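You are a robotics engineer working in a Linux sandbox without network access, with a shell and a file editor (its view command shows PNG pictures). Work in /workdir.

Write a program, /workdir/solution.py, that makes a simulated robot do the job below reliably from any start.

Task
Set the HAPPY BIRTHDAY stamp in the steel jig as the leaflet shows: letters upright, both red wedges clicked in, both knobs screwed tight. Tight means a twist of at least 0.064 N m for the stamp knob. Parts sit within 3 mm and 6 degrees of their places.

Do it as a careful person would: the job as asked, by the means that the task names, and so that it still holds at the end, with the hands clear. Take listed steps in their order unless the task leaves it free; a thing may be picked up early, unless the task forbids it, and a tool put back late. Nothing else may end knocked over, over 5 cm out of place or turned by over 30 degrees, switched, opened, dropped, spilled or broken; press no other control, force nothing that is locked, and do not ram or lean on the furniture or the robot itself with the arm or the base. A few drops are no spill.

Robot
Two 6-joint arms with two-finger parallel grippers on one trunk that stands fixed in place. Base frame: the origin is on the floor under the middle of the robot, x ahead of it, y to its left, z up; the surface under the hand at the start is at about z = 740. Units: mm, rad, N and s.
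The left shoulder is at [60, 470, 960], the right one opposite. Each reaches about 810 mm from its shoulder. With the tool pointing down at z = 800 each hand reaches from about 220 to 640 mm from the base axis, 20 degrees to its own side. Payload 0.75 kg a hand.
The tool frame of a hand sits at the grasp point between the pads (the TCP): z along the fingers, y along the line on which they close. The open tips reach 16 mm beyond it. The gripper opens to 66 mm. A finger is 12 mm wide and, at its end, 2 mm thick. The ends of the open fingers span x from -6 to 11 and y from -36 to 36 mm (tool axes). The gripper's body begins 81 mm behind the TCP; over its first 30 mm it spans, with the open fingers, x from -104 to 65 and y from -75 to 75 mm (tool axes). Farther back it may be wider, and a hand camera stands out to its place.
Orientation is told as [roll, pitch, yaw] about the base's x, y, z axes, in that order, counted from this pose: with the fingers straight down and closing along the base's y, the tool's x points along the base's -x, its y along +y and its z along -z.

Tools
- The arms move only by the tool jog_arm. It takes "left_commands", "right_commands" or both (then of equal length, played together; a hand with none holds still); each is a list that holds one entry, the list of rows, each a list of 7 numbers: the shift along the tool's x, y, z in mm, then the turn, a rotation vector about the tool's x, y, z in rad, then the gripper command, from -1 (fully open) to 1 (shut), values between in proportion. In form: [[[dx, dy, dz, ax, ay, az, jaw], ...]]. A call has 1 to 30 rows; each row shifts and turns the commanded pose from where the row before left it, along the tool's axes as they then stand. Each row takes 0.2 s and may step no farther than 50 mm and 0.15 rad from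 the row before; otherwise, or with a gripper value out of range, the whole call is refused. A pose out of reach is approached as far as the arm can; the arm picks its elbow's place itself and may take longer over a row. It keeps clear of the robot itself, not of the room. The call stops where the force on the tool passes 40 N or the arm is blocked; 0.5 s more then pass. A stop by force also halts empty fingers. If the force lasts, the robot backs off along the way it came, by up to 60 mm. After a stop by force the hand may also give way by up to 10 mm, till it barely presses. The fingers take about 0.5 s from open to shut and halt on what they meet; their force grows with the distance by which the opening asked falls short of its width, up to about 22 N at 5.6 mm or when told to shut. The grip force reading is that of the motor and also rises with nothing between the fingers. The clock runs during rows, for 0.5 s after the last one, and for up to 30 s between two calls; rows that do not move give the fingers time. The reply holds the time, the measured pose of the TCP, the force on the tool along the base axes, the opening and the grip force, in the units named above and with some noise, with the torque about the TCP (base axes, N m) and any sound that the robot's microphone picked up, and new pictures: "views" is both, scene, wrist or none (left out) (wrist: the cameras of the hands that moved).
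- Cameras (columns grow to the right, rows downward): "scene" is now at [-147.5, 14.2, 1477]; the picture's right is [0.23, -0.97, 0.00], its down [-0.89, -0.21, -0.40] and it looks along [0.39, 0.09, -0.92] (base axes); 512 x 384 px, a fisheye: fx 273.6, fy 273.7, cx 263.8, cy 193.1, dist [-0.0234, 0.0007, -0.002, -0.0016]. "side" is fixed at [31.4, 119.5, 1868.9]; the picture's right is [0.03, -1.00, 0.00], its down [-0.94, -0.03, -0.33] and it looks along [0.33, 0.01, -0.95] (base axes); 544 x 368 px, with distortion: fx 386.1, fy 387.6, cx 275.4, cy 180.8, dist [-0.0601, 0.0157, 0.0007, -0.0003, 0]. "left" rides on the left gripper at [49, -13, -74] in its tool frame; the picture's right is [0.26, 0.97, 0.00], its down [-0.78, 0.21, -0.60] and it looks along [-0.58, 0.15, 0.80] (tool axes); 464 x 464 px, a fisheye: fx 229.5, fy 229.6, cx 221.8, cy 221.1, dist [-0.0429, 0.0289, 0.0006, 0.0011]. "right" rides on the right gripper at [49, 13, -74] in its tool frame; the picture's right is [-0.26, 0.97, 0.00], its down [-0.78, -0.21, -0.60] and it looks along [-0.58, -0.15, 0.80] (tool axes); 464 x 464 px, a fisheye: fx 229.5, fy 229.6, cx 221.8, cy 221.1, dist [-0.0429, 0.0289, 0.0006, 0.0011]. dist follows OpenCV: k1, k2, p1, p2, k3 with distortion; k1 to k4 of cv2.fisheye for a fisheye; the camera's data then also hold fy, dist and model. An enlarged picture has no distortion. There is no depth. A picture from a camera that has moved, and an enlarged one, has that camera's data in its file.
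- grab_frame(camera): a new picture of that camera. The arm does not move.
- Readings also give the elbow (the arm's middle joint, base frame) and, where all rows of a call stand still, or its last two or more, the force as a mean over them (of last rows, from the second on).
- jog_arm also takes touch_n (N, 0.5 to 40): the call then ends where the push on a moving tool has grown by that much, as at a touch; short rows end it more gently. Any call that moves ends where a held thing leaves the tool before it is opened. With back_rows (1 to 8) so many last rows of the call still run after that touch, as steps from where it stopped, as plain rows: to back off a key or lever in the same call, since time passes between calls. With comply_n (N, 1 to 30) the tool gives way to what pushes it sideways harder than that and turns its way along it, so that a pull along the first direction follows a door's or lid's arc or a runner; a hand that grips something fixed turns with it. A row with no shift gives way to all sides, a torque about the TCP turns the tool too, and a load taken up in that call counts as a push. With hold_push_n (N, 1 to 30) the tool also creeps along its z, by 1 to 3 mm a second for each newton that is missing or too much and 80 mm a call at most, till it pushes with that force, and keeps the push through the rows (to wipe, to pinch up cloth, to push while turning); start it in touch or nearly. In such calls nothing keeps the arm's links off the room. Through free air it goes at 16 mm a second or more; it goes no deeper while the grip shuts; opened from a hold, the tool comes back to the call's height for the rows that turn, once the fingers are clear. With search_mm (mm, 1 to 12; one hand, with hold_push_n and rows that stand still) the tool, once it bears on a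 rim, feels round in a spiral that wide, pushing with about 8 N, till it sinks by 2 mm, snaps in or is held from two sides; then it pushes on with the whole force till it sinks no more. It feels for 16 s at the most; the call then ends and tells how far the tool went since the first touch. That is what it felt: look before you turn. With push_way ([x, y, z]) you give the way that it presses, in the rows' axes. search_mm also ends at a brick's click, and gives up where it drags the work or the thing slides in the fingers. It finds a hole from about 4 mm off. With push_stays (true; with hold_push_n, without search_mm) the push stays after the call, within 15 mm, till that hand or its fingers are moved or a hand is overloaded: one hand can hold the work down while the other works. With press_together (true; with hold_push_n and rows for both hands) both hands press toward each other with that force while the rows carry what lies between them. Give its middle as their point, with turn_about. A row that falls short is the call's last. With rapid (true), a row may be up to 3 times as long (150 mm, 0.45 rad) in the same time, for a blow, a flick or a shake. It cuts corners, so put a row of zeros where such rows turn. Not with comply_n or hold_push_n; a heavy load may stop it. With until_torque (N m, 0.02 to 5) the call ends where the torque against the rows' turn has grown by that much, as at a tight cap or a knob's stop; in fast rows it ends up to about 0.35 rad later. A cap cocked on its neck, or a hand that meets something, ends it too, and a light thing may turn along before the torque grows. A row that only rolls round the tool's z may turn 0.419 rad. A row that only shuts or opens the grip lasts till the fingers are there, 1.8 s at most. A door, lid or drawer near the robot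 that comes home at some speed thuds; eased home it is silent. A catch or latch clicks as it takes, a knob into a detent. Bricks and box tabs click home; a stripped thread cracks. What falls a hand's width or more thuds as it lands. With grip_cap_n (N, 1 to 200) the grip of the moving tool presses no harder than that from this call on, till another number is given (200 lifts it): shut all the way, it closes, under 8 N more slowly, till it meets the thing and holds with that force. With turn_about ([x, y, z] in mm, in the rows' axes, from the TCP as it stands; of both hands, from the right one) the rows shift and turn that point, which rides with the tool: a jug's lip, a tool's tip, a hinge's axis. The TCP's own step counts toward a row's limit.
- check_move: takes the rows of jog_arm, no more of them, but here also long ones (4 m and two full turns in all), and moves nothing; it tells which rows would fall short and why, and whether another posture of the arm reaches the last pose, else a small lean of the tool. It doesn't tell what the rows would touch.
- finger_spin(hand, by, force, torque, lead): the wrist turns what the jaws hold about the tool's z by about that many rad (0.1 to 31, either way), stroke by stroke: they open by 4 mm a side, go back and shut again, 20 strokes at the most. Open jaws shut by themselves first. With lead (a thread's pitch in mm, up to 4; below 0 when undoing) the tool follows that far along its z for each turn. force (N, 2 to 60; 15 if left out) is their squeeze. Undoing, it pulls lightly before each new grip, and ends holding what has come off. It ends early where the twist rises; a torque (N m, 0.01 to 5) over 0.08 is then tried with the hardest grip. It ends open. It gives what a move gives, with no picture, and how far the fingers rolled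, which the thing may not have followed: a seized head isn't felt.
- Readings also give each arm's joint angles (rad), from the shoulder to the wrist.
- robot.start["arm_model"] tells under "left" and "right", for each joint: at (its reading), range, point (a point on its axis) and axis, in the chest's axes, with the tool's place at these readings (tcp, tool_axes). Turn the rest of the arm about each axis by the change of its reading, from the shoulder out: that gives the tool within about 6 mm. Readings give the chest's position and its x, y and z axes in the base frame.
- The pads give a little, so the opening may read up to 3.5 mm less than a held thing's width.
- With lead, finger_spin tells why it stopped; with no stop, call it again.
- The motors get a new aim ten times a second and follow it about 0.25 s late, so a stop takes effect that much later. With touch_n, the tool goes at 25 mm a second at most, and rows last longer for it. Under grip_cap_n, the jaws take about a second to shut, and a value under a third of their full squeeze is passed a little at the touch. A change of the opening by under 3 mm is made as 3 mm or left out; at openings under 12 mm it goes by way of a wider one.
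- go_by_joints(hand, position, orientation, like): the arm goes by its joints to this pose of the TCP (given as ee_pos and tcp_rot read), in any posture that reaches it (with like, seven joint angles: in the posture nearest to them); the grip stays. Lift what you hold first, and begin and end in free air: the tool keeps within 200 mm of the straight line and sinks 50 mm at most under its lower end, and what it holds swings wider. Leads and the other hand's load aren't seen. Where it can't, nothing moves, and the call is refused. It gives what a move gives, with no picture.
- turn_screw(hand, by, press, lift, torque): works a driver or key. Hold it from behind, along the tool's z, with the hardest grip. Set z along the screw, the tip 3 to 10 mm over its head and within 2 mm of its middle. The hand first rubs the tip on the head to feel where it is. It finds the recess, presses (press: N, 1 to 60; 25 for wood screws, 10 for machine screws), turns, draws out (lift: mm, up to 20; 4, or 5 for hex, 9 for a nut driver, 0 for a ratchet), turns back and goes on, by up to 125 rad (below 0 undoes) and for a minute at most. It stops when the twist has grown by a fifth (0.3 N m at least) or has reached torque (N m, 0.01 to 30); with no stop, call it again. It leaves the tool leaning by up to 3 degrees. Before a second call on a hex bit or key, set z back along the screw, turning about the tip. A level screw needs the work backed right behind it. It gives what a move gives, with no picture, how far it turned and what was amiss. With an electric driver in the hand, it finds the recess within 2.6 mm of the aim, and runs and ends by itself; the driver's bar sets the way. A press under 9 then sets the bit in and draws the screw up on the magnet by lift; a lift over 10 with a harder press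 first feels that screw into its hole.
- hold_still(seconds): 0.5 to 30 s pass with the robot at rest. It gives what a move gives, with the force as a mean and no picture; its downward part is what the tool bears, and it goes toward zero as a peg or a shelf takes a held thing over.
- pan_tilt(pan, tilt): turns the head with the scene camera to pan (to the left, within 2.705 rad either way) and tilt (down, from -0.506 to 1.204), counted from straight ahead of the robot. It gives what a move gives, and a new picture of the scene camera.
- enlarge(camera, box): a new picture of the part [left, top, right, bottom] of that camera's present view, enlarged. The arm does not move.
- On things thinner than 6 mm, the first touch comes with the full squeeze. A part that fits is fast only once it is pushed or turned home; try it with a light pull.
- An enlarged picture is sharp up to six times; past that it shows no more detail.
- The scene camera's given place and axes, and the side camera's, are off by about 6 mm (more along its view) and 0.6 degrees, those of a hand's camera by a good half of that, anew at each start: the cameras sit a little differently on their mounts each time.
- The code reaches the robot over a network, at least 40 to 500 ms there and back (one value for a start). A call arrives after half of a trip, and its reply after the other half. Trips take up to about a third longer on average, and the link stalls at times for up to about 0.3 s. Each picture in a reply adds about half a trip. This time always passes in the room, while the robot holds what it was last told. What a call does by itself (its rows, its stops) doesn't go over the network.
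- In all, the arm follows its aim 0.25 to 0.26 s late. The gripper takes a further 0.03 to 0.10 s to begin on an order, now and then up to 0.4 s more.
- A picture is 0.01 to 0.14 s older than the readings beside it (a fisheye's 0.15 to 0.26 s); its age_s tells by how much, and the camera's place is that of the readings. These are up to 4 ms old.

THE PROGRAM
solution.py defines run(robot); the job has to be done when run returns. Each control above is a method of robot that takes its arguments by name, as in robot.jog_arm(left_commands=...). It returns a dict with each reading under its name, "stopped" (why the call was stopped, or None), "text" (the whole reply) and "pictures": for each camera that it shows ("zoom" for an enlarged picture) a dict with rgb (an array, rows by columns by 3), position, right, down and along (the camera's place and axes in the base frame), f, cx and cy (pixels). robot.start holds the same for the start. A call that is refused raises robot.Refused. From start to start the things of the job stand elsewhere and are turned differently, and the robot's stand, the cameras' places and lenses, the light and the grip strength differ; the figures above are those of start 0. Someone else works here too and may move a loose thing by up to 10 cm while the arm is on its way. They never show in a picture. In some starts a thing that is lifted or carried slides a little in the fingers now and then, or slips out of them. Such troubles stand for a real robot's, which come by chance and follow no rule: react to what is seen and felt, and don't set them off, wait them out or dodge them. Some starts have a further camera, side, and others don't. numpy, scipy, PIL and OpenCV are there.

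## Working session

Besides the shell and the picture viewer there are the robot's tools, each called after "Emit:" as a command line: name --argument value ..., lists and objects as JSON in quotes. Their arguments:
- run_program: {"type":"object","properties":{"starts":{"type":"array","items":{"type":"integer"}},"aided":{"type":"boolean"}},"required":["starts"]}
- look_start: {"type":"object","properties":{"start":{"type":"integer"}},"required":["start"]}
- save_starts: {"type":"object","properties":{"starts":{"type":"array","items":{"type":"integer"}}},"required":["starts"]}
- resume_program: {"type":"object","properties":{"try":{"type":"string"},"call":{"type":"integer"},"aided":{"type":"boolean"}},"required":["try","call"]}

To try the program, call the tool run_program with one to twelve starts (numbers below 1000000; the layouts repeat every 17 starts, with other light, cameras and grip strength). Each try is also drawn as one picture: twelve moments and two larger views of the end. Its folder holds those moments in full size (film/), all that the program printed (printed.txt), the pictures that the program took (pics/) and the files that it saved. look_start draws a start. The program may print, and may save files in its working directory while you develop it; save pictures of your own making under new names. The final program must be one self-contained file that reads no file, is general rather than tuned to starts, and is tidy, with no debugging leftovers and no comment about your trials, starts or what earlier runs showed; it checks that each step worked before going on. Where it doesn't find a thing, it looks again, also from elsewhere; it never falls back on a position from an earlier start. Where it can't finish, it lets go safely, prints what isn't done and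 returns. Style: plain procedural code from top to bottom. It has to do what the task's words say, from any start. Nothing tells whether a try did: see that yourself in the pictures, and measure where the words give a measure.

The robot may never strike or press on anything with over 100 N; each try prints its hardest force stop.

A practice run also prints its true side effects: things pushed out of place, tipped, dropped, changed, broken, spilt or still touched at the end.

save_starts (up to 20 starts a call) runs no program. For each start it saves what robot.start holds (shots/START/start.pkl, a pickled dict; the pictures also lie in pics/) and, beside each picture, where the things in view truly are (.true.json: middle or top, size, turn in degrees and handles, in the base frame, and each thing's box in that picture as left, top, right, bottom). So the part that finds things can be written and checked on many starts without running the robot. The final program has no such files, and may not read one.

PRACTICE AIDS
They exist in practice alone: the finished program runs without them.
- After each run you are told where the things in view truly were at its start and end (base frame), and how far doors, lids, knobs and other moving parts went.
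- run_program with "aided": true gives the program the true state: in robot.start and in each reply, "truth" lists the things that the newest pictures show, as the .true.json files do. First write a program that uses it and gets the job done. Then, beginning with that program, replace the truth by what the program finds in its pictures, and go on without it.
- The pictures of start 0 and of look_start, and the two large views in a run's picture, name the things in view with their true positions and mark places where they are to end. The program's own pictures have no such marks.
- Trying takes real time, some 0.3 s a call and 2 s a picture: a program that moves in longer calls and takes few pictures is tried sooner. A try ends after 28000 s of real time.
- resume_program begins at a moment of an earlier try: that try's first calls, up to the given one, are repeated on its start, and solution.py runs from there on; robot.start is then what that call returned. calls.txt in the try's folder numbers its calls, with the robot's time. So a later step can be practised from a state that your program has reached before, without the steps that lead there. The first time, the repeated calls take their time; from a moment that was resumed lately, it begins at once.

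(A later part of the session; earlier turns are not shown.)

View /workdir/m.png

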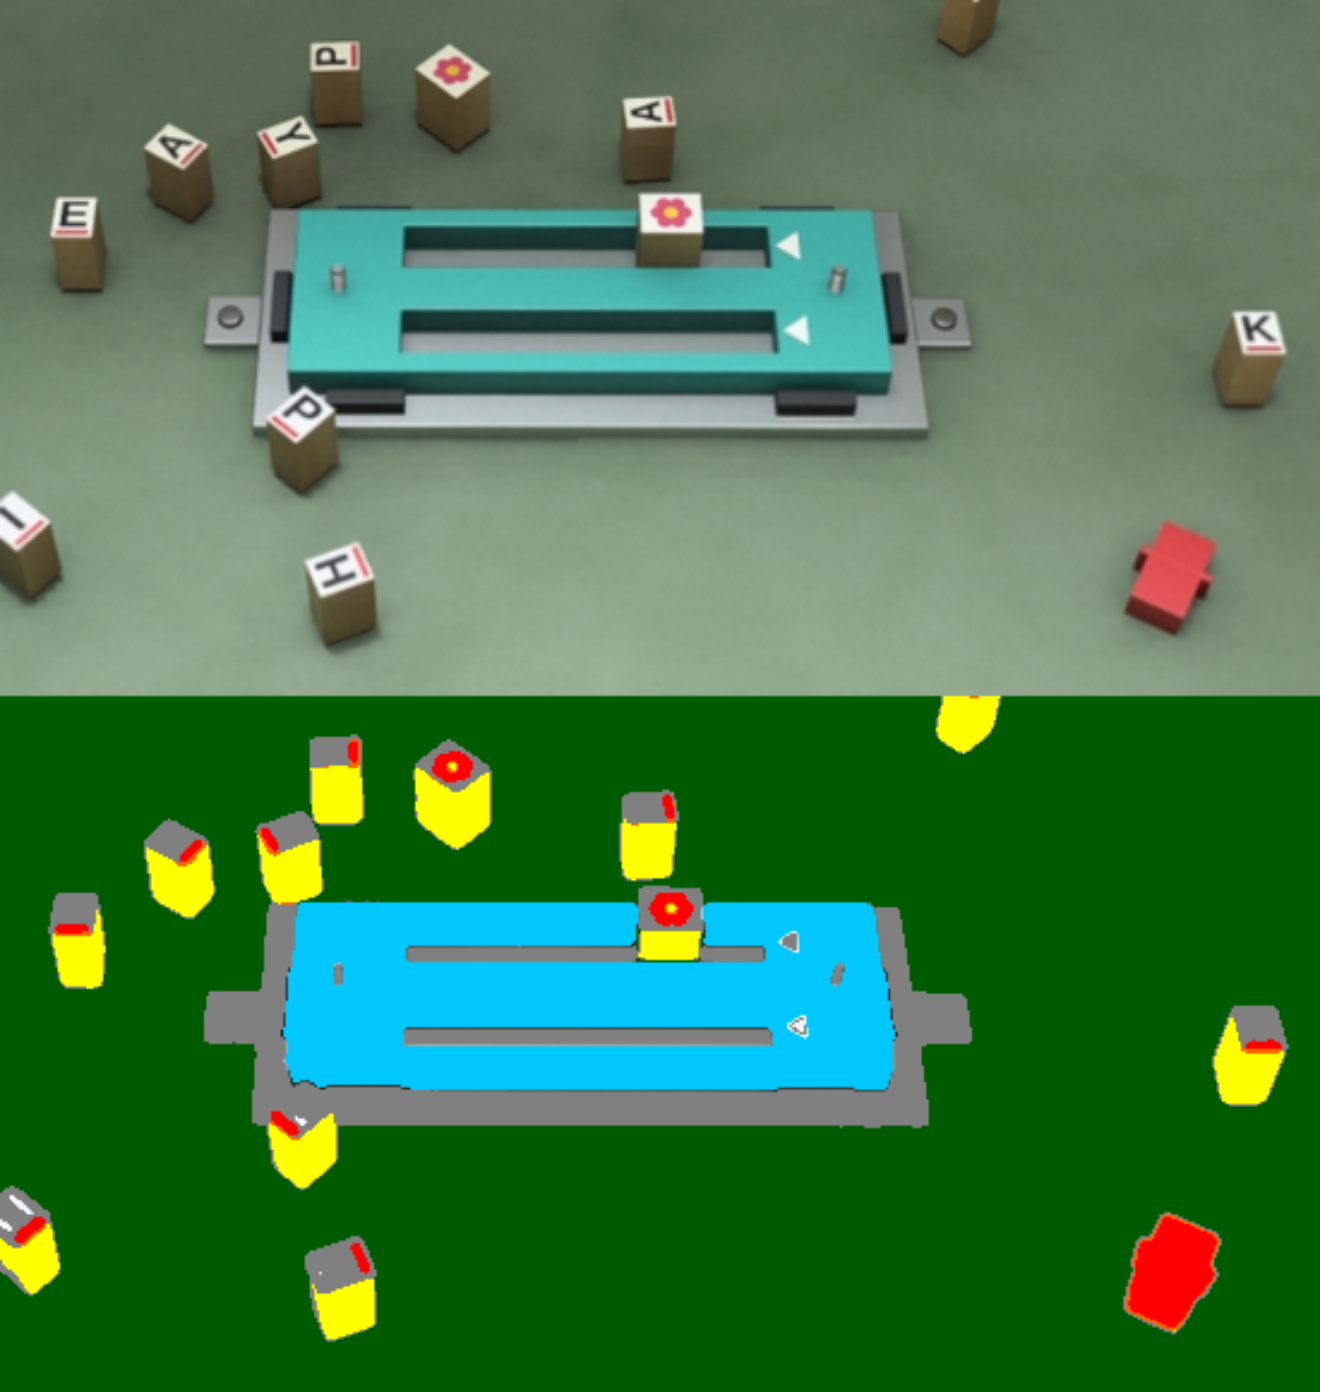

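```bash
cd /workdir && wc -l src/*.py && cat dev/build.sh && cat src/p1_geometry.py src/p2_models.py
```

```text
  149 src/p1_geometry.py
  145 src/p2_models.py
  106 src/p3_fit.py
   86 src/p4_letters.py
  192 src/p5_survey.py
  135 src/p6_arms.py
  108 src/p7_clearance.py
  178 src/p8_calibration.py
  140 src/p9_plan.py
  256 src/pa_skills.py
  134 src/pb_search.py
  281 src/pc_steps.py
   59 src/pz_main.py
 1969 total
#!/bin/bash
# usage: build.sh [checkpoint.bin [experiment.py]]
cd /workdir
python3 - "$@" <<'P'
import glob,sys,base64
s=''.join(open(f).read() for f in sorted(glob.glob('src/p*.py')))
h=open('dev/hook.py').read().replace("exec(open('/workdir/dev/hook2.py').read())",open('dev/hook2.py').read())
if len(sys.argv)>1: h=h.replace("RESUME = None #RESUME","RESUME = %r"%base64.b64encode(open(sys.argv[1],'rb').read()))
if len(sys.argv)>2: h+=open(sys.argv[2]).read()
open('solution.py','w').write(s+h)
compile(s+h,'solution.py','exec')
P
"""Sets the HAPPY BIRTHDAY stamp in its steel jig, in the order that the leaflet gives.

The head camera finds the parts, and the stamps serve as landmarks for calibrating cameras and joints.
Each part is measured again by a hand camera before it is gripped, while it is held and once it is placed.
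Units are mm, rad, N and s. A pose is a 4 x 4 matrix in the base frame unless it is said otherwise.
"""
import itertools
from collections import Counter

import cv2
import numpy as np
from numpy.linalg import inv, norm
from scipy import ndimage
from scipy.optimize import least_squares
from scipy.spatial import ConvexHull
from scipy.spatial.transform import Rotation


class Record:
    """A bundle of named values."""

    def __init__(self, **values):
        vars(self).update(values)


class Trouble(Exception):
    """A step has not worked."""


# ---------------------------------------------------------------- poses and cameras

X, Y, Z = np.eye(3)
DEG = np.pi / 180
TABLE = 740.0


def rigid(shift=(0, 0, 0), turn=(0, 0, 0)):
    """The pose with this origin and rotation vector; arrays of them give arrays of poses."""
    shift, turn = np.broadcast_arrays(np.asarray(shift, float), np.asarray(turn, float))
    pose = np.zeros(shift.shape[:-1] + (4, 4))
    if turn.size:
        pose[..., :3, :3] = Rotation.from_rotvec(turn.reshape(-1, 3).copy()).as_matrix().reshape(turn.shape + (3,))
    pose[..., :3, 3] = shift
    pose[..., 3, 3] = 1
    return pose


def about(axis, angle):
    return rigid(turn=np.multiply.outer(angle, axis))


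def origin(pose):
    return pose[..., :3, 3]


def turn_of(pose):
    return Rotation.from_matrix(pose[..., :3, :3]).as_rotvec()


def heading(pose):
    return np.arctan2(pose[1, 0], pose[0, 0])


def carry(pose, points):
    """Points given in a pose's own axes, in the axes that the pose is given in."""
    points = np.asarray(points, float)
    moved = points @ np.swapaxes(pose[..., :3, :3], -1, -2)
    return moved + (origin(pose) if points.ndim == 1 else origin(pose)[..., None, :])


def unit(vectors):
    return vectors / (norm(vectors, axis=-1, keepdims=True) + 1e-12)


def view_of(picture):
    """A picture of the robot's with its camera's nominal pose."""
    u, _, vt = np.linalg.svd(np.array([picture['right'], picture['down'], picture['along']], float).T)
    pose = rigid(picture['position'])
    pose[:3, :3] = u @ vt
    return Record(rgb=np.asarray(picture['rgb']), pose=pose,
                  focal=np.array([picture['f'], picture.get('fy', picture['f'])], float),
                  centre=np.array([picture['cx'], picture['cy']], float),
                  fisheye=picture['dist'] if picture.get('model') == 'fisheye' else None)


def project(view, points):
    local = (np.asarray(points, float) - origin(view.pose)) @ view.pose[:3, :3]
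    if view.fisheye is None:
        return local[..., :2] / np.maximum(local[..., 2:], 1e-3) * view.focal + view.centre
    angle = np.arctan2(norm(local[..., :2], axis=-1, keepdims=True), local[..., 2:])
    radius = angle * np.polyval([*view.fisheye[::-1], 1], angle ** 2)
    return unit(local[..., :2]) * radius * view.focal + view.centre


def rays(view, pixels):
    """The directions in which a view without distortion sees these pixels."""
    flat = (np.asarray(pixels, float) - view.centre) / view.focal
    return np.concatenate([flat, np.ones_like(flat[..., :1])], -1) @ view.pose[:3, :3].T


def on_level(view, pixels, height):
    way = rays(view, pixels)
    return origin(view.pose) + way * (height - view.pose[2, 3]) / way[..., 2:]


def in_picture(view, pixels, border):
    size = np.array(view.rgb.shape[1::-1])
    return ((pixels >= border) & (pixels <= size - 1 - border)).all(-1)


def sample(image, pixels):
    pixels = pixels.astype(np.float32)
    return cv2.remap(image, pixels[..., 0], pixels[..., 1], cv2.INTER_LINEAR, borderMode=cv2.BORDER_REPLICATE)


# ---------------------------------------------------------------- the arms' kinematics

UPPER_ARM, FOREARM, HAND = np.array([59.55, 0, 300]), 300.0, 199.8
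SIDES = {'left': 1, 'right': -1}
DOWN = np.diag([-1.0, 1, -1, 1])


def links(arm, joints):
    """The poses of upper arm, forearm and tool at these joint angles."""
    q = np.moveaxis(np.asarray(joints, float), -1, 0)
    upper = rigid(arm.shoulder, np.multiply.outer(q[0], Z)) @ about(Y, q[1])
    fore = upper @ rigid(UPPER_ARM, np.multiply.outer(q[2], Y))
    wrist = fore @ rigid(FOREARM * Z, np.multiply.outer(q[3], Z)) @ about(Y, q[4])
    return upper, fore, wrist @ rigid(HAND * Z, np.multiply.outer(q[5], Z))


def tool_at(arm, joints):
    return links(arm, joints)[2]


def joints_for(arm, tool):
    """The joint angles, elbow up and wrist bent down, for poses of the tool; nan where out of reach."""
    wrist = origin(tool) - HAND * tool[..., :3, 2] - arm.shoulder
    upper, lean = norm(UPPER_ARM), np.arctan2(UPPER_ARM[0], UPPER_ARM[2])
    cosine = ((wrist ** 2).sum(-1) - upper ** 2 - FOREARM ** 2) / (2 * upper * FOREARM)
    bend = np.arccos(np.clip(cosine, -1, 1))
    waist = np.arctan2(wrist[..., 1], wrist[..., 0])
    slope = np.arctan2(norm(wrist[..., :2], axis=-1), wrist[..., 2])
    shoulder = slope - np.arctan2(FOREARM * np.sin(bend), upper + FOREARM * np.cos(bend)) - lean
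    rest = about(Y, -shoulder - bend - lean) @ about(Z, -waist) @ tool
    joints = np.stack([waist, shoulder, bend + lean, np.arctan2(rest[..., 1, 2], rest[..., 0, 2]),
                       np.arccos(np.clip(rest[..., 2, 2], -1, 1)),
                       np.arctan2(rest[..., 2, 1], -rest[..., 2, 0])], -1)
    return np.where((np.abs(cosine) <= 1)[..., None], joints, np.nan)


# ---------------------------------------------------------------- the parts' shapes

def block(xs, ys, zs):
    return np.array(list(itertools.product(xs, ys, zs)), float)


def turned(profile, x=0.0, sides=32):
    """The corners of a solid of revolution about z, from its (height, radius) pairs."""
    angles = (np.arange(sides) + 0.5) * 2 * np.pi / sides
    return np.array([(x + r * np.cos(a), r * np.sin(a), z) for z, r in profile for a in angles])


def patch(xs, ys, z):
    return np.array([(xs[0], ys[0], z), (xs[1], ys[0], z), (xs[1], ys[1], z), (xs[0], ys[1], z)], float)


def faces_of(solid):
    return np.unique(ConvexHull(solid).equations.round(5), axis=0)


def shape_of(solids, marks=(), spacing=1.5, bevel=0.15):
    """A part's model from convex solids and polygons painted on it.

    It holds points along the outer edges, each with the edge's direction and the normals of its two faces.
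    The edges show a little inside the solids' own, by the bevel.
    """
    faces = [faces_of(solid) for solid in solids]
    edges = []
    for solid, planes in zip(solids, faces):
        on = np.abs(solid @ planes[:, :3].T + planes[:, 3]) < 0.01
        for i, j in zip(*np.nonzero(np.triu(on.T.astype(int) @ on == 2, 1))):
            edges.append((*solid[on[:, i] & on[:, j]], planes[i, :3], planes[j, :3]))
    for mark in marks:
        normal = unit(np.cross(mark[1] - mark[0], mark[2] - mark[1]))
        edges += [(a, b, normal, normal) for a, b in zip(mark, np.roll(mark, 1, 0))]
    rows = []
    for a, b, first, second in edges:
        count = max(1, int(norm(b - a) / spacing))
        rows += [(a + (b - a) * (k + 0.5) / count, unit(b - a), first, second) for k in range(count)]
    points, ways, first, second = np.array(rows).transpose(1, 0, 2)
    fold = (first * second).sum(1)
    buried = np.zeros(len(points), bool)
    for own, other in ((first, second), (second, first)):
        probe = points + 0.4 * unit(other - fold[:, None] * own) - 0.03 * own
        for planes in faces:
            buried |= (probe @ planes[:, :3].T + planes[:, 3] < 0).all(1) & (fold < 0.9999)
    keep = ~buried
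    points = points - bevel * (first + second) * ((fold < 0.9999) / (1 + fold))[:, None]
    faces = [planes + (0, 0, 0, bevel) for planes in faces]
    corners = np.vstack(solids)
    return Record(solids=solids, faces=faces, points=points[keep], ways=ways[keep], first=first[keep],
                  second=second[keep], sharp=((fold < 0.87) | (fold > 0.9999))[keep], corners=corners,
                  middle=(corners.min(0) + corners.max(0)) / 2)


STAMP_HEIGHT, STAMP_DEPTH = 36.0, 20.0
FRAME_HEIGHT, SLOT_END, SLOT_MIDDLE, STUD_X, STUD_TOP = 16.0, 71.5, 21.0, 96.0, 28.0
JIG_HEIGHT = 8.0
RED_LINE = (-6.7, 6.7), (-8.9, -6.8)


def frame_shape():
    heights, along = (0, FRAME_HEIGHT), (-SLOT_END, SLOT_END)
    solids = [block(along, (-10.5, 10.5), heights)]
    marks = []
    for s in (-1, 1):
        solids += [block(along, (31.5 * s, 40 * s), heights), block((SLOT_END * s, 114 * s), (-40, 40), heights),
                   turned([(FRAME_HEIGHT, 3), (STUD_TOP - 0.8, 3), (STUD_TOP, 2.2)], STUD_X * s, 16)]
        y = SLOT_MIDDLE * s
        marks.append(np.array([(74, y, FRAME_HEIGHT), (83, y - 7, FRAME_HEIGHT), (83, y + 7, FRAME_HEIGHT)], float))
    return shape_of(solids, marks, 2.0)


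def jig_shape():
    stop = np.vstack([block((-15, 15), (0, 8), (JIG_HEIGHT,)), block((-15, 15), (0,), (13,)),
                      block((-15, 15), (2.5, 8), (16,))])
    places = [rigid((x, 40.5, 0)) for x in (-85, 85)] + [rigid((114.6, 0, 0), -90 * DEG * Z)]
    stops = [carry(about(Z, a) @ place, stop) for a in (0, np.pi) for place in places]
    tabs = [block((127.5 * s, 148 * s), (-12, 12), (0, 4)) for s in (-1, 1)]
    return shape_of(stops + tabs + [block((-127.5, 127.5), (-53.2, 53.2), (0, JIG_HEIGHT))], spacing=2.0)


def wedge_shape():
    """Upright, with the origin on the floor of the slot that it sits in."""
    body = np.vstack([block((-4.5, 4.5), (-9.75, 9.75), (0.4,)), block((-6.55, 6.55), (-9.75, 9.75), (10, 38))])
    return shape_of([body] + [block((-6.55, 6.55), (9.75 * s, 13.55 * s), (16.1, 18.9)) for s in (-1, 1)], spacing=1.0)


def knob_shape():
    """Upright, with the mouth of its hole at the origin."""
    hole = turned([(0, 3.3)], sides=12)[::-1]
    return shape_of([turned([(0, 10.5), (1, 11), (22, 8.5)]), turned([(22, 8.5), (29, 14), (41, 14), (46, 9)])],
                    [hole], 1.0, 0.0)


# A finger at its tip and at its root: its span in x, its span in y outward from the opening, and its z.
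FINGER = ((-1.94, 7.55), (-14.7, 20.5)), ((-0.09, 2.8), (3.45, 15.2)), (16.23, -20.2)
FINGERTIP = np.array([2.8, 0, 14.8])


def resting(shape, turn):
    """The pose, turned like another, in which a shape touches the level z = 0 with its middle over the origin."""
    turn = rigid(-origin(turn)) @ turn
    return rigid(-carry(turn, shape.middle) * (1, 1, 0) - carry(turn, shape.corners)[:, 2].min() * Z) @ turn


def kind_of(name, shape, colour, rests, twins=(0,), grips=(), rounding=0.0):
    """A kind of part.

    Rests are the turns in which it can lie on a level, the steadiest first. Twins are the turns about its own z
    that change nothing. Grips are the (axis, point, width) at which the fingertips may close on it; they give the
    grasps, which are poses of the tool in the part's axes.
    """
    rests = [resting(shape, rigid(turn=turn)) for turn in rests]
    boxes = [(rigid((s.min(0) + s.max(0)) / 2), np.ptp(s, axis=0) / 2, rounding) for s in shape.solids]
    leans = about(Z, np.array([0, np.pi]))[:, None] @ about(Y, np.arange(0, 360, 5) * DEG) @ rigid(-FINGERTIP)
    grasps = [(rigid(point, np.cross(Y, axis) * np.pi / 2) @ lean, width)
              for axis, point, width in grips for lean in leans.reshape(-1, 4, 4)]
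    return Record(name=name, shape=shape, colour=colour, rests=rests, twins=about(Z, np.array(twins) * DEG),
                  grasps=np.array([grasp for grasp, _ in grasps]), widths=np.array([width for _, width in grasps]),
                  boxes=boxes, radius=norm(shape.corners - shape.middle, axis=1).max())


def stamp_kind(length, marks, twins):
    shape = shape_of([block((-length / 2, length / 2), (-10, 10), (0, STAMP_HEIGHT))], marks, 1.0)
    grips = [(axis, (0, 0, z), width) for z in (23, 14, 30) for axis, width in ((Y, STAMP_DEPTH), (X, length))]
    return kind_of('stamp', shape, 'tan', [0 * X, 90 * DEG * Y, 90 * DEG * X, np.pi * X], twins, grips)


LETTER_STAMP = stamp_kind(16.0, [patch(*RED_LINE, STAMP_HEIGHT)], (0,))
FLOWER_STAMP = stamp_kind(24.0, [], (0, 180))
STAMPS = [LETTER_STAMP, FLOWER_STAMP]
FRAME = kind_of('frame', frame_shape(), 'teal', [0 * X], (0,), [(Y, (x, 0, 7), 21.0) for x in (0, -15, 15)])
WEDGE = kind_of('wedge', wedge_shape(), 'red', [90 * DEG * Y, 180 * DEG * X], (0, 180),
                [(Y, (0, 0, 28), 19.5), (Y, (0, 0, 8), 19.5), (Z, (0, 0, 19), 37.6)])
KNOB = kind_of('knob', knob_shape(), 'brown', [86 * DEG * Y, 0 * X, 180 * DEG * X], range(0, 360, 15),
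               [(Y, (0, 0, 35), 28.0), (Z, (0, 0, 23), 46.0)], 8.0)
JIG = kind_of('jig', jig_shape(), 'grey', [0 * X], (0, 180))
FINISHED = kind_of('finished', shape_of([block((-114, 114), (-40, 40), (0, 38)),
                                         block((-110, 110), (-14, 14), (38, 62))]), 'teal', [0 * X])
DRAWING = kind_of('drawing', shape_of([block((-194, 194), (117, 257), (-0.1, 0))], (), 8.0, 0.0), 'teal', [0 * X])
DRAWING.rests = [rigid(-94 * Y, 60 * DEG * X)]
LEAFLET = kind_of('leaflet', shape_of([block((-211, 211), (0, 305), (-40, 0))], spacing=8.0), 'grey', [0 * X])
```

```bash
cd /workdir && cat src/p3_fit.py src/p4_letters.py
```

```text
# ---------------------------------------------------------------- fitting a shape to a picture's edges

def hidden_by(faces, eye, points, margin):
    """Which points lie behind a convex solid, grown by a margin, as seen from the eye."""
    near = faces[:, :3] @ eye + faces[:, 3] - margin
    far = points @ faces[:, :3].T + faces[:, 3] - margin
    crossing = near / (near - far + 1e-12)
    enter = np.where((near > 0) & (far <= 0), crossing, 0).max(1)
    leave = np.where((near <= 0) & (far > 0), crossing, 1).min(1)
    return (enter < leave) & ~((near > 0) & (far > 0)).any(1)


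def edges_in_view(view, shape, pose, screens):
    """Which of a shape's edge points a view shows. Screens are the (faces, pose, margin) of other solids."""
    eye = carry(inv(pose), origin(view.pose))
    first, second = (((eye - shape.points) * normal).sum(1) > 0 for normal in (shape.first, shape.second))
    shown = (first != second) | (first & second & shape.sharp)
    shown = np.flatnonzero(shown & in_picture(view, project(view, carry(pose, shape.points)), 5))
    for faces, place, margin in [(faces, pose, -0.15) for faces in shape.faces] + screens:
        back = inv(place)
        shown = shown[~hidden_by(faces, carry(back, origin(view.pose)), carry(back @ pose, shape.points[shown]), margin)]
    return shown


def edges_across(view, pixels, normals, reach):
    """The picture's edges along each normal: their offsets in pixels, and how clear each is, from 0 to 1."""
    steps = np.arange(-reach - 4, reach + 5)
    along = normals[:, ::-1] * (1, -1)
    grid = (pixels[:, None, None] + steps[:, None, None] * normals[:, None, None]
            + np.arange(-3, 4)[:, None] * along[:, None, None])
    strip = sample(view.rgb, grid.reshape(len(pixels), -1, 2)).reshape(len(pixels), len(steps), -1, 3)
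    strip = strip.mean(2, dtype=np.float32)
    level = ndimage.uniform_filter1d(strip, 7, axis=1) + 10
    slope = ndimage.gaussian_filter1d(strip, 1.0, axis=1, order=1)
    grey = level / level.sum(2, keepdims=True) * slope.sum(2, keepdims=True)
    size = norm(grey, axis=2) + 2.5 * norm(slope - grey, axis=2)
    before, after = np.roll(size, 1, 1), np.roll(size, -1, 1)
    crisp = size - (np.roll(size, 3, 1) + np.roll(size, -3, 1)) / 2
    contrast = np.maximum(crisp - 1.5 * np.median(size), 0) / level.mean(2)
    clear = np.where((size > before) & (size >= after), contrast / (contrast + 0.04), 0)
    offsets = steps + np.clip(0.5 * (before - after) / (before - 2 * size + after - 1e-9), -0.5, 0.5)
    return offsets[:, 4:-4], clear[:, 4:-4]


GUESSES = np.vstack([np.zeros(6), np.random.default_rng(0).normal(size=(2500, 6))])


def fit(views, shape, pose, spread, axes=None, screens=()):
    """Fit a shape's pose to the edges in some views.

    Spread is how far the given pose may be off: three shifts and three turns in degrees, in the base's axes or in
    those of the pose `axes`. Returns the pose and the share of its edges that were found.
    """
    pivot = rigid(carry(pose, shape.middle))
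    if axes is not None:
        pivot[:3, :3] = axes[:3, :3]
    local = inv(pivot) @ pose
    spread = np.asarray(spread, float) * np.repeat([1, DEG], 3)

    def posed(x):
        return pivot @ rigid((x * spread)[..., :3], (x * spread)[..., 3:]) @ local

    def measure(x, reach):
        """The edges near the outline at x, and how far each unit of x moves the outline across them."""
        poses, lines = posed(x + np.vstack([np.zeros(6), 0.01 * np.eye(6)])), []
        for view in views:
            shown = edges_in_view(view, shape, poses[0], list(screens))
            shown = shown[::1 + len(shown) // 500]
            if len(shown):
                pixels = project(view, carry(poses, shape.points[shown]))
                ahead = project(view, carry(poses[0], shape.points[shown] + 0.01 * shape.ways[shown]))
                normals = unit(ahead - pixels[0])[:, ::-1] * (1, -1)
                lines.append((view, pixels[0], normals, 100 * ((pixels[1:] - pixels[0]) * normals).sum(2).T))
        if sum(len(line[1]) for line in lines) < 12:
            return None
        slopes = np.vstack([line[3] for line in lines])
        scale = np.sqrt((slopes ** 2).sum(1).mean())
        reach = int(np.clip(reach * scale, 5, 90))
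        offsets, clear = (np.vstack(part) for part in zip(*(edges_across(*line[:3], reach) for line in lines)))
        return slopes, scale, reach, offsets, clear

    x = np.zeros(6)
    for width in (1.0, 0.35, 0.12):
        found = measure(x, 3 * width)
        if found is None:
            return pose, 0.0
        slopes, scale, reach, offsets, clear = found
        if width * scale < 1:
            break
        blur = max(0.8, 0.2 * width * scale)
        score = np.minimum(ndimage.gaussian_filter1d(clear, blur, axis=1, mode='constant') * blur * 2.5, 1)
        columns = np.clip(np.rint(width * GUESSES @ slopes.T).astype(int) + reach, 0, 2 * reach)
        total = score[np.arange(len(score)), columns].mean(1) - 0.004 * ((x + width * GUESSES) ** 2).sum(1)
        x = x + width * GUESSES[total.argmax()]
    for blurs in ((3, 2, 2, 1.5), (1.5, 1, 1, 1)):
        slopes, _, _, offsets, clear = measure(x, 0) or found
        step, rows = np.zeros(6), np.arange(len(slopes))
        for blur in blurs:
            weights = clear * np.exp(-0.5 * ((offsets - (slopes @ step)[:, None]) / blur) ** 2)
            best = weights.argmax(1)
            weighted = slopes.T * weights[rows, best]
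            step = np.linalg.solve(weighted @ slopes + np.eye(6), weighted @ offsets[rows, best] - x)
        x = x + step
    return posed(x), (weights[rows, best] > 0.15).mean()


# ---------------------------------------------------------------- reading a stamp's top

def bar(left, right, low, high):
    return [(left, low), (right, low), (right, high), (left, high)]


def slant(x0, y0, x1, y1, width):
    return [(x0, y0), (x0 + width, y0), (x1 + width, y1), (x1, y1)]


def bowl(right, low, high):
    angles = np.linspace(-np.pi / 2, np.pi / 2, 13)
    r, y = (high - low) / 2, (low + high) / 2
    outer = [(-5, low), *zip(right - r + r * np.cos(angles), y + r * np.sin(angles)), (-5, high)]
    inner = [(-5, low + 2.1), *zip(right - r - 0.6 + (r - 2.1) * np.cos(angles), y + (r - 2.1) * np.sin(angles)),
             (-5, high - 2.1)]
    return outer + inner[::-1]


STEM = bar(-5.3, -2.6, -4.7, 8.2)
GLYPHS = {
    'A': [slant(-6.3, -4.7, -1.6, 8.2, 2.7), slant(3.6, -4.7, -1.1, 8.2, 2.7), bar(-3.5, 3.5, -1.4, 0.6)],
    'B': [STEM, bowl(5.3, 1.0, 8.2), bowl(6.0, -4.7, 3.0)],
    'D': [STEM, bowl(6.1, -4.7, 8.2)],
    'E': [bar(-4.9, -2.2, -4.7, 8.2), bar(-4, 5.2, 6.1, 8.2), bar(-4, 4.6, 0.8, 2.9), bar(-4, 5.5, -4.7, -2.6)],
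    'F': [bar(-4.4, -1.7, -4.7, 8.2), bar(-4, 5.1, 6.1, 8.2), bar(-4, 4.8, 0.0, 2.1)],
    'H': [STEM, bar(2.8, 5.5, -4.7, 8.2), bar(-3, 3, 0.8, 3.1)],
    'I': [bar(-1.35, 1.35, -4.7, 8.2)],
    'K': [STEM, slant(-5.0, 0.2, 3.0, 8.2, 3.1), slant(3.4, -4.7, -2.3, 2.5, 3.2)],
    'L': [bar(-4.4, -1.7, -4.7, 8.2), bar(-4, 5.2, -4.7, -2.6)],
    'P': [bar(-4.9, -2.2, -4.7, 8.2), bowl(5.8, -0.1, 8.2)],
    'R': [STEM, bowl(5.6, 0.2, 8.2), slant(3.4, -4.7, 0.0, 0.8, 3.0)],
    'T': [bar(-5.5, 5.5, 6.1, 8.2), bar(-1.35, 1.35, -4.7, 8.2)],
    'Y': [bar(-1.35, 1.35, -4.7, 0.8), slant(-1.4, 0.6, -5.9, 8.2, 2.8), slant(-1.4, 0.6, 3.1, 8.2, 2.8)],
}
FLOWER = '*'
SIGNS = [*GLYPHS, FLOWER]


def top_pattern(sign):
    """The middle 15 x 19 mm of a stamp's top, a pixel to a mm with y along the rows, centred and normalised."""
    image = np.full((190, 150, 3), 240, np.uint8)
    ring = np.exp(2j * np.pi * np.arange(24) / 24)
    if sign == FLOWER:
        discs = [(petal + 3.1 * ring, (215, 70, 100)) for petal in 4.7 * ring[::4]] + [(2.9 * ring, (245, 190, 70))]
        paints = [(np.c_[disc.real, disc.imag], colour) for disc, colour in discs]
    else:
        paints = [(stroke, (35, 35, 35)) for stroke in GLYPHS[sign]] + [(bar(*np.ravel(RED_LINE)), (200, 50, 55))]
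    for polygon, colour in paints:
        cv2.fillPoly(image, [np.rint(np.array(polygon) * 160 + (1192, 1512)).astype(np.int32)], colour, shift=4)
    image = cv2.resize(cv2.GaussianBlur(image.astype(np.float32), (0, 0), 4), (15, 19), interpolation=cv2.INTER_AREA)
    image -= image.mean((0, 1))
    return image / norm(image)


PATTERNS = {sign: top_pattern(sign) for sign in SIGNS}


def likeness(view, pose, signs, reach):
    """How well each sign matches on a stamp's top, for shifts in y and x of up to reach, a mm apart."""
    x, y = np.meshgrid(np.arange(-2 * reach - 14.5, 2 * reach + 15), np.arange(-2 * reach - 18.5, 2 * reach + 19))
    pixels = project(view, carry(pose, np.stack([x / 2, y / 2, np.full_like(x, STAMP_HEIGHT)], -1)))
    image = cv2.resize(sample(view.rgb, pixels).astype(np.float32), None, fx=0.5, fy=0.5, interpolation=cv2.INTER_AREA)
    return np.array([cv2.matchTemplate(image, PATTERNS[sign], cv2.TM_CCOEFF_NORMED) for sign in signs])


def peak_of(scores):
    """The shift in x and y from the middle of a table of scores to its peak."""
    row, column = np.add(np.unravel_index(scores[1:-1, 1:-1].argmax(), np.subtract(scores.shape, 2)), 1)
    a, b, c = np.array([scores[row, column - 1:column + 2], scores[row - 1:row + 2, column]]).T
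    nudge = np.clip(0.5 * (a - c) / (a - 2 * b + c - 1e-9), -1, 1)
    return np.array([*((column, row) + nudge - len(scores) // 2), 0])


def read_top(view, pose, reach, step):
    """Read a stamp at turns `step` degrees apart: its sign, its pose, the match, and the lead over other readings."""
    turns = np.arange(0, 360, step) * DEG
    poses = pose @ about(Z, turns)
    scores = np.array([likeness(view, trial, SIGNS, reach) for trial in poses])
    table = scores.max((2, 3))
    turn, sign = np.unravel_index(table.argmax(), table.shape)
    match = table[turn, sign]
    table[(np.cos(turns - turns[turn]) > 0.7) | (SIGNS[sign] == FLOWER), sign] = 0
    return SIGNS[sign], poses[turn] @ rigid(peak_of(scores[turn, sign])), match, match - table.max()
```

```bash
cd /workdir && cat src/p5_survey.py src/p6_arms.py
```

```text
# ---------------------------------------------------------------- the survey by the head camera

RESTING = (2, 2, 0.3, 0.1, 0.1, 5)


def thing_of(kind, pose):
    return Record(kind=kind, pose=pose, sign=None, lead=0.0, set=False, doubtful=False, examined=False)


def middle_of(thing):
    return carry(thing.pose, thing.kind.shape.middle)


def upright(thing):
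    return thing.pose[2, 2] > 0.95


def stitch(whole, tiles):
    """One view without distortion from pictures that one camera took from one place."""
    view = Record(pose=whole.pose, focal=np.array([1000.0, 1000.0]), centre=np.array([900.0, 520.0]), fisheye=None)
    points = origin(view.pose) + 1000 * rays(view, np.stack(np.meshgrid(np.arange(1800), np.arange(900)), -1))
    view.rgb = sample(whole.rgb, project(whole, points))
    depth = np.zeros(points.shape[:2])
    for tile in tiles:
        pixels = project(tile, points)
        inside = np.minimum(pixels, np.array(tile.rgb.shape[1::-1]) - 1 - pixels).min(-1)
        view.rgb[inside > depth] = sample(tile.rgb, pixels)[inside > depth]
        depth = np.maximum(depth, inside)
    return view


def level_grid(xs, ys, height):
    x, y = np.meshgrid(xs, ys, indexing='ij')
    return np.stack([x, y, np.full(x.shape, height)], -1)


def tints_of(rgb):
    """Red and blue against green, whatever the brightness."""
    level = np.log(rgb + 8.0)
    return level[..., ::2] - level[..., 1:2]


def table_tint(views):
    tints = []
    for view in views:
        pixels = project(view, level_grid(range(300, 640, 10), range(-400, 400, 10), TABLE))
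        tints.append(tints_of(sample(view.rgb, pixels))[in_picture(view, pixels, 60)])
    return np.median(np.vstack(tints), 0)


def colours_in(view):
    """Masks of the parts' colours, judged against the table's so that the cast of light and camera drops out."""
    smooth = cv2.GaussianBlur(view.rgb.astype(np.float32), (0, 0), 1)
    red, blue = np.moveaxis(tints_of(smooth) - view.tint, -1, 0)
    hue = np.arctan2(blue - 0.15, red - 0.11) / DEG
    warm = (red > 0.13) & (np.hypot(blue - 0.15, red - 0.11) > 0.15)
    bare, glare = np.hypot(red, blue) < 0.09, smooth[..., 1] > 245
    return {'table': bare, 'teal': red < -0.13, 'red': warm & (hue > -18), 'wood': warm & (hue < -18),
            'brown': warm & (hue < -18) & (hue > -53), 'tan': warm & (hue < -53),
            'grey': ~bare & ~warm & ~glare & (red > 0), 'glare': glare}


def blobs_in(mask, least):
    """The boxes (left, top, width, height) round a mask's larger blobs, the largest first."""
    mask = cv2.morphologyEx(mask.astype(np.uint8), cv2.MORPH_OPEN, np.ones((3, 3), np.uint8))
    stats = cv2.connectedComponentsWithStats(mask)[2][1:]
    return [row[:4] for row in stats[np.argsort(-stats[:, 4])] if row[4] >= least]


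def table_bounds(view):
    """The near right and the far left corner of the table top that the view shows."""
    grid = level_grid(np.arange(150, 1100, 4.0), np.arange(-850, 750, 4.0), TABLE)
    bare = sample(colours_in(view)['table'].astype(np.uint8), project(view, grid))
    rows, columns = (np.flatnonzero(bare.mean(axis) > 0.2) for axis in (1, 0))
    return grid[rows[0], columns[0], :2], grid[rows[-1], columns[-1], :2]


def silhouette(view, solids, pose, corner=(0, 0), size=None):
    mask = np.zeros(size or view.rgb.shape[:2], np.uint8)
    for solid in solids:
        pixels = np.rint(16 * (project(view, carry(pose, solid)) - corner)).astype(np.int32)
        cv2.fillConvexPoly(mask, cv2.convexHull(pixels), 1, shift=4)
    return mask


def best_match(view, evidence, blob, kinds, yaws, rests=None):
    """The kind and resting pose that explain most of the picture at a blob, and how well they agree with it.

    Evidence has one layer for the part's colour and one for a stamp's top: 1 for, -1 against, 0 where unknown.
    """
    centre = blob[:2] + blob[2:] / 2
    best, most = (None, None, 0.0), 0.0
    for kind in kinds:
        for rest in kind.rests[:rests]:
            height = TABLE + carry(rest, kind.shape.middle)[2]
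            spot = on_level(view, centre, height)
            half = int(kind.radius * view.focal[0] / ((spot - origin(view.pose)) @ view.pose[:3, 2])) + 8
            span = np.maximum(blob[2:] // 2, 10)
            areas = [cv2.getRectSubPix(layer, tuple(2 * (span + half) + 1), tuple(centre)) for layer in evidence]
            for pose in rigid(spot - (height - TABLE) * Z, np.multiply.outer(yaws, Z)) @ rest:
                window = centre - half, (2 * half + 1, 2 * half + 1)
                body = silhouette(view, kind.shape.solids, pose, *window).astype(np.float32)
                shows_top = kind.name == 'stamp' and carry(inv(pose), origin(view.pose))[2] > STAMP_HEIGHT
                top = silhouette(view, [kind.shape.corners[1::2]] * int(shows_top), pose, *window).astype(np.float32)
                scores = sum(cv2.matchTemplate(area, pattern, cv2.TM_CCORR)
                             for area, pattern in zip(areas, (body - top, top)) if pattern.any())
                _, score, _, at = cv2.minMaxLoc(scores)
                if score > most:
                    shift = on_level(view, centre + at - span, height) - spot
                    best, most = (kind, rigid(shift) @ pose, score / body.sum()), score
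    return best


def find_all(view, colours, free, kinds, least, step, most=99, legible=False):
    """The things of these kinds in the free part of a view, which is left smaller by them.

    With legible, only stamps that stand and can be read are taken.
    """
    found, tried = [], set()
    seeds = colours[kinds[0].colour]
    own = colours['wood'] if kinds[0].colour in ('tan', 'brown') else seeds
    votes = [np.where(own, 1, np.where(colours['glare'], 0, -1)), np.where(own | colours['table'], -1, 1)]
    while len(found) < most:
        blobs = [blob for blob in blobs_in(seeds & free, least) if tuple(blob) not in tried]
        if not blobs:
            break
        tried.add(tuple(blobs[0]))
        evidence = [np.where(free, layer, -0.2).astype(np.float32) for layer in votes]
        kind, pose, score = best_match(view, evidence, blobs[0], kinds, np.arange(0, 360, step) * DEG, legible or None)
        thing = thing_of(kind, pose)
        if score > 0.35 and (kind.name == 'stamp' and identify(view, thing, 5, 10) or not legible):
            turns = range(0, 180, 30) if thing.sign == FLOWER else (0,)
            fits = [fit([view], thing.kind.shape, thing.pose @ about(Z, turn * DEG), RESTING) for turn in turns]
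            thing.pose = max(fits, key=lambda result: result[1])[0]
            claim(view, free, thing)
            found.append(thing)
    return found


def claim(view, free, thing):
    free &= cv2.dilate(silhouette(view, thing.kind.shape.solids, thing.pose), np.ones((3, 3), np.uint8)) == 0


def identify(view, stamp, reach, step):
    """Read a stamp's top if the view shows it, and keep the reading if it is the clearest so far."""
    if unit(carry(inv(stamp.pose), origin(view.pose)) - STAMP_HEIGHT * Z)[2] < 0.25:
        return False
    sign, pose, match, lead = read_top(view, stamp.pose, reach, step)
    if match > 0.72 and lead * match > stamp.lead:
        stamp.sign, stamp.lead, stamp.pose = sign, lead * match, pose
        stamp.kind = FLOWER_STAMP if sign == FLOWER else LETTER_STAMP
    return match > 0.72


def find_leaflet(view, colours):
    """The leaflet, by the teal drawing on it."""
    teal = ndimage.minimum_filter(ndimage.binary_fill_holes(ndimage.maximum_filter(colours['teal'], 15)), 15)
    evidence = [np.where(teal, 1, -1).astype(np.float32)]
    for blob in blobs_in(teal, 20000):
        _, pose, score = best_match(view, evidence, blob, [DRAWING], np.arange(-120, -59, 3) * DEG)
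        if score > 0.7:
            return thing_of(LEAFLET, fit([view], DRAWING.shape, pose, (6, 6, 1, 0.2, 0.2, 2))[0])
    return None


def survey(view, bounds, known):
    """All things that a view shows on the table, apart from those that are known."""
    colours, (low, high) = colours_in(view), bounds
    free = silhouette(view, [block(*zip(low + 3, high - 3), (TABLE,))], np.eye(4)) > 0
    kinds = [thing.kind for thing in known]
    things = [] if LEAFLET in kinds else list(filter(None, [find_leaflet(view, colours)]))
    for thing in known + things:
        if thing.kind not in (JIG, FRAME):
            claim(view, free, thing)
    if FRAME not in kinds:
        for frame in find_all(view, colours, free, [FRAME], 2000, 6, 1):
            arrows = carry(frame.pose, level_grid((-81, -80, -79, 79, 80, 81), (-22, -20, 20, 22), FRAME_HEIGHT))
            shine = sample(view.rgb, project(view, arrows))[..., 0]
            if shine[:3].mean() > shine[3:].mean():
                frame.pose = frame.pose @ about(Z, np.pi)
            things.append(frame)
    things += find_all(view, colours, free, [WEDGE], 150, 12)
    things += find_all(view, colours, free, [KNOB], 150, 12)
    for legible in (True, False):
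        things += find_all(view, colours, free, STAMPS, 80, 20, legible=legible)
    if JIG not in kinds:
        for jig in find_all(view, colours, free, [JIG], 8000, 6, 1):
            jig.pose = jig.pose @ JIG.twins[int(jig.pose[1, 0] > 0)]
            things.append(jig)
    return things


# ---------------------------------------------------------------- moving an arm

JOINT_LOW = np.array([-2.0, -1.5, 0.47, -2.9, 0.2, -2.9])
JOINT_HIGH = np.array([2.0, 1.2, 2.9, 2.9, 2.05, 2.9])
SAG = np.array([0, -8, 0, 2, -2, 0]) * 1e-3
LEAST_STEP = np.array([1, 1, 1.5, 3, 3, 3]) * 1e-3
STIFFNESS = np.array([43, 265, 227, 10, 37, 10]) * 1e3
WIDE_OPEN = 66.0


def read_tool(reply, name):
    return rigid(reply[name + '_ee_pos'], Rotation.from_euler('xyz', reply[name + '_tcp_rot']).as_rotvec()) @ DOWN


def arm_of(start, name):
    """An arm's state. Joints and tool are the true ones, as far as its errors are calibrated."""
    lens = view_of(start['pictures'][name])
    mount = inv(read_tool(start, name)) @ lens.pose
    shoulder = np.array([60.0, 470 * SIDES[name], 960])
    arm = Record(name=name, side=SIDES[name], lens=lens, nominal_shoulder=shoulder, shoulder=shoulder,
                 nominal_mount=mount, mount=mount, offsets=np.zeros(6), lean=np.zeros(6), push=0.0,
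                 opening=WIDE_OPEN, width=WIDE_OPEN, load=None, hold=None, parked=False, tint=None)
    locate(arm, read_tool(start, name))
    arm.goal = arm.tool
    return arm


def read_joints(arm, read):
    return joints_for(Record(shoulder=arm.nominal_shoulder), read)


def locate(arm, read):
    arm.read = read
    arm.joints = read_joints(arm, read) + arm.offsets
    arm.tool = tool_at(arm, arm.joints)
    if arm.load:
        arm.load.pose = arm.tool @ arm.hold


def note(cell, reply):
    cell.clicks += any(sound in str(reply.get('heard')) for sound in ('snap', 'click'))
    for arm in cell.arms:
        arm.width = reply[arm.name + '_width']
        locate(arm, read_tool(reply, arm.name))
    return reply


def jog(cell, arm, steps, **options):
    """Play rows of six numbers with the arm's present opening."""
    rows = [[*map(float, step), 1 - 2 * float(arm.opening) / WIDE_OPEN] for step in steps]
    arm.parked = False
    for first in range(0, len(rows), 30):
        reply = note(cell, cell.robot.jog_arm(**{arm.name + '_commands': [rows[first:first + 30]]}, **options))
        if reply['stopped']:
            arm.lean, arm.push, arm.goal = -SAG / play_at(arm.joints), 0.0, arm.tool
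            if not options:
                raise Trouble(f"the {arm.name} arm was stopped: {reply['stopped']}")
            break
    return reply


def play_at(joints):
    """How far each joint's aim has to go back before friction lets the joint follow."""
    return (np.array([3.5, 30, 10, 5, 7, 5]) + np.multiply.outer(joints[..., 1], [0, 13, 0, 0, 0, 0])) * 1e-3


def give_at(arm, joints):
    """How far each joint's aim has to go on for the fingertips to push down with one newton."""
    nudged = carry(tool_at(arm, joints[:, None] + 1e-4 * np.eye(6)), FINGERTIP)
    return (carry(tool_at(arm, joints), FINGERTIP)[:, 2:] - nudged[..., 2]) / 1e-4 / STIFFNESS


def follow(cell, arm, path, lead=0.5, push=0.0, **options):
    """Move along a path of joint angles from its first on, and come to push down by so many newtons on the way.

    Each aim leads its joint by a share of the play, in the direction in which the joint goes.
    """
    if not np.isfinite(path).all() or (np.abs(np.diff(path, axis=0)) > 1).any():
        raise Trouble(f'a move is out of the {arm.name} arm\'s reach')
    leans = [arm.lean]
    for step in np.diff(path, axis=0):
        leans.append(np.clip(leans[-1] + step / LEAST_STEP, -lead, lead))
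    pushes = arm.push + np.clip(push - arm.push, *np.outer((-3, 3), np.arange(len(path))))[:, None]
    aims = tool_at(arm, path - arm.offsets + SAG + leans * play_at(path) + pushes * give_at(arm, path))
    steps = []
    for change in inv(aims[:-1]) @ aims[1:]:
        count = int(max(norm(origin(change)) / 49, norm(turn_of(change)) / 0.149)) + 1
        turn = turn_of(change) / count
        steps += [[*carry(rigid(turn=-k * turn), origin(change) / count), *turn] for k in range(count)]
    arm.lean, arm.push, arm.goal = leans[-1], pushes[-1, 0], tool_at(arm, path[-1])
    return jog(cell, arm, steps + [np.zeros(6)] * 2, **options)


def line(start, end, stride):
    """Poses along a straight way, at most a stride apart; a degree of turn counts as three mm."""
    shift, turn = origin(end) - origin(start), turn_of(end @ inv(start))
    shares = np.linspace(0, 1, 2 + int(max(norm(shift), 3 * norm(turn) / DEG) / stride))[1:, None]
    return rigid(origin(start) + shares * shift, shares * turn) @ rigid(-origin(start)) @ start


def glide(cell, arm, *tools, stride=8.0, touching=False, **options):
    """Move in straight lines: from where the tool is or, while it is touching something, from its last goal."""
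    start = arm.goal if touching else arm.tool
    ways = [line(*ends, stride) for ends in zip((start, *tools), tools)]
    return follow(cell, arm, joints_for(arm, np.vstack([start[None], *ways])), **options)


def ease(cell, arm):
    """Take the push off a hand that bears on something."""
    follow(cell, arm, np.linspace(joints_for(arm, arm.goal), arm.joints, 2 + int(arm.push / 3)), lead=0)


def miss(arm, tool, point=FINGERTIP):
    return carry(tool, point) - carry(arm.tool, point)


def settle(cell, arm, tool, tolerance, point=FINGERTIP):
    """Glide to a pose and correct until a point of the tool is within the tolerance of its place."""
    for _ in range(5):
        reply = glide(cell, arm, tool)
        if norm(miss(arm, tool, point)) < tolerance or reply[arm.name + '_ft_force'][2] > 14:
            break
    if norm(miss(arm, tool, point)) > tolerance + 1.5:
        raise Trouble(f'the {arm.name} hand does not get where it is sent')


def set_jaws(cell, arm, opening):
    arm.opening = opening
    jog(cell, arm, np.zeros((4, 6)))


def raised(pose, height):
    return rigid(np.multiply.outer(height, Z)) @ pose
```

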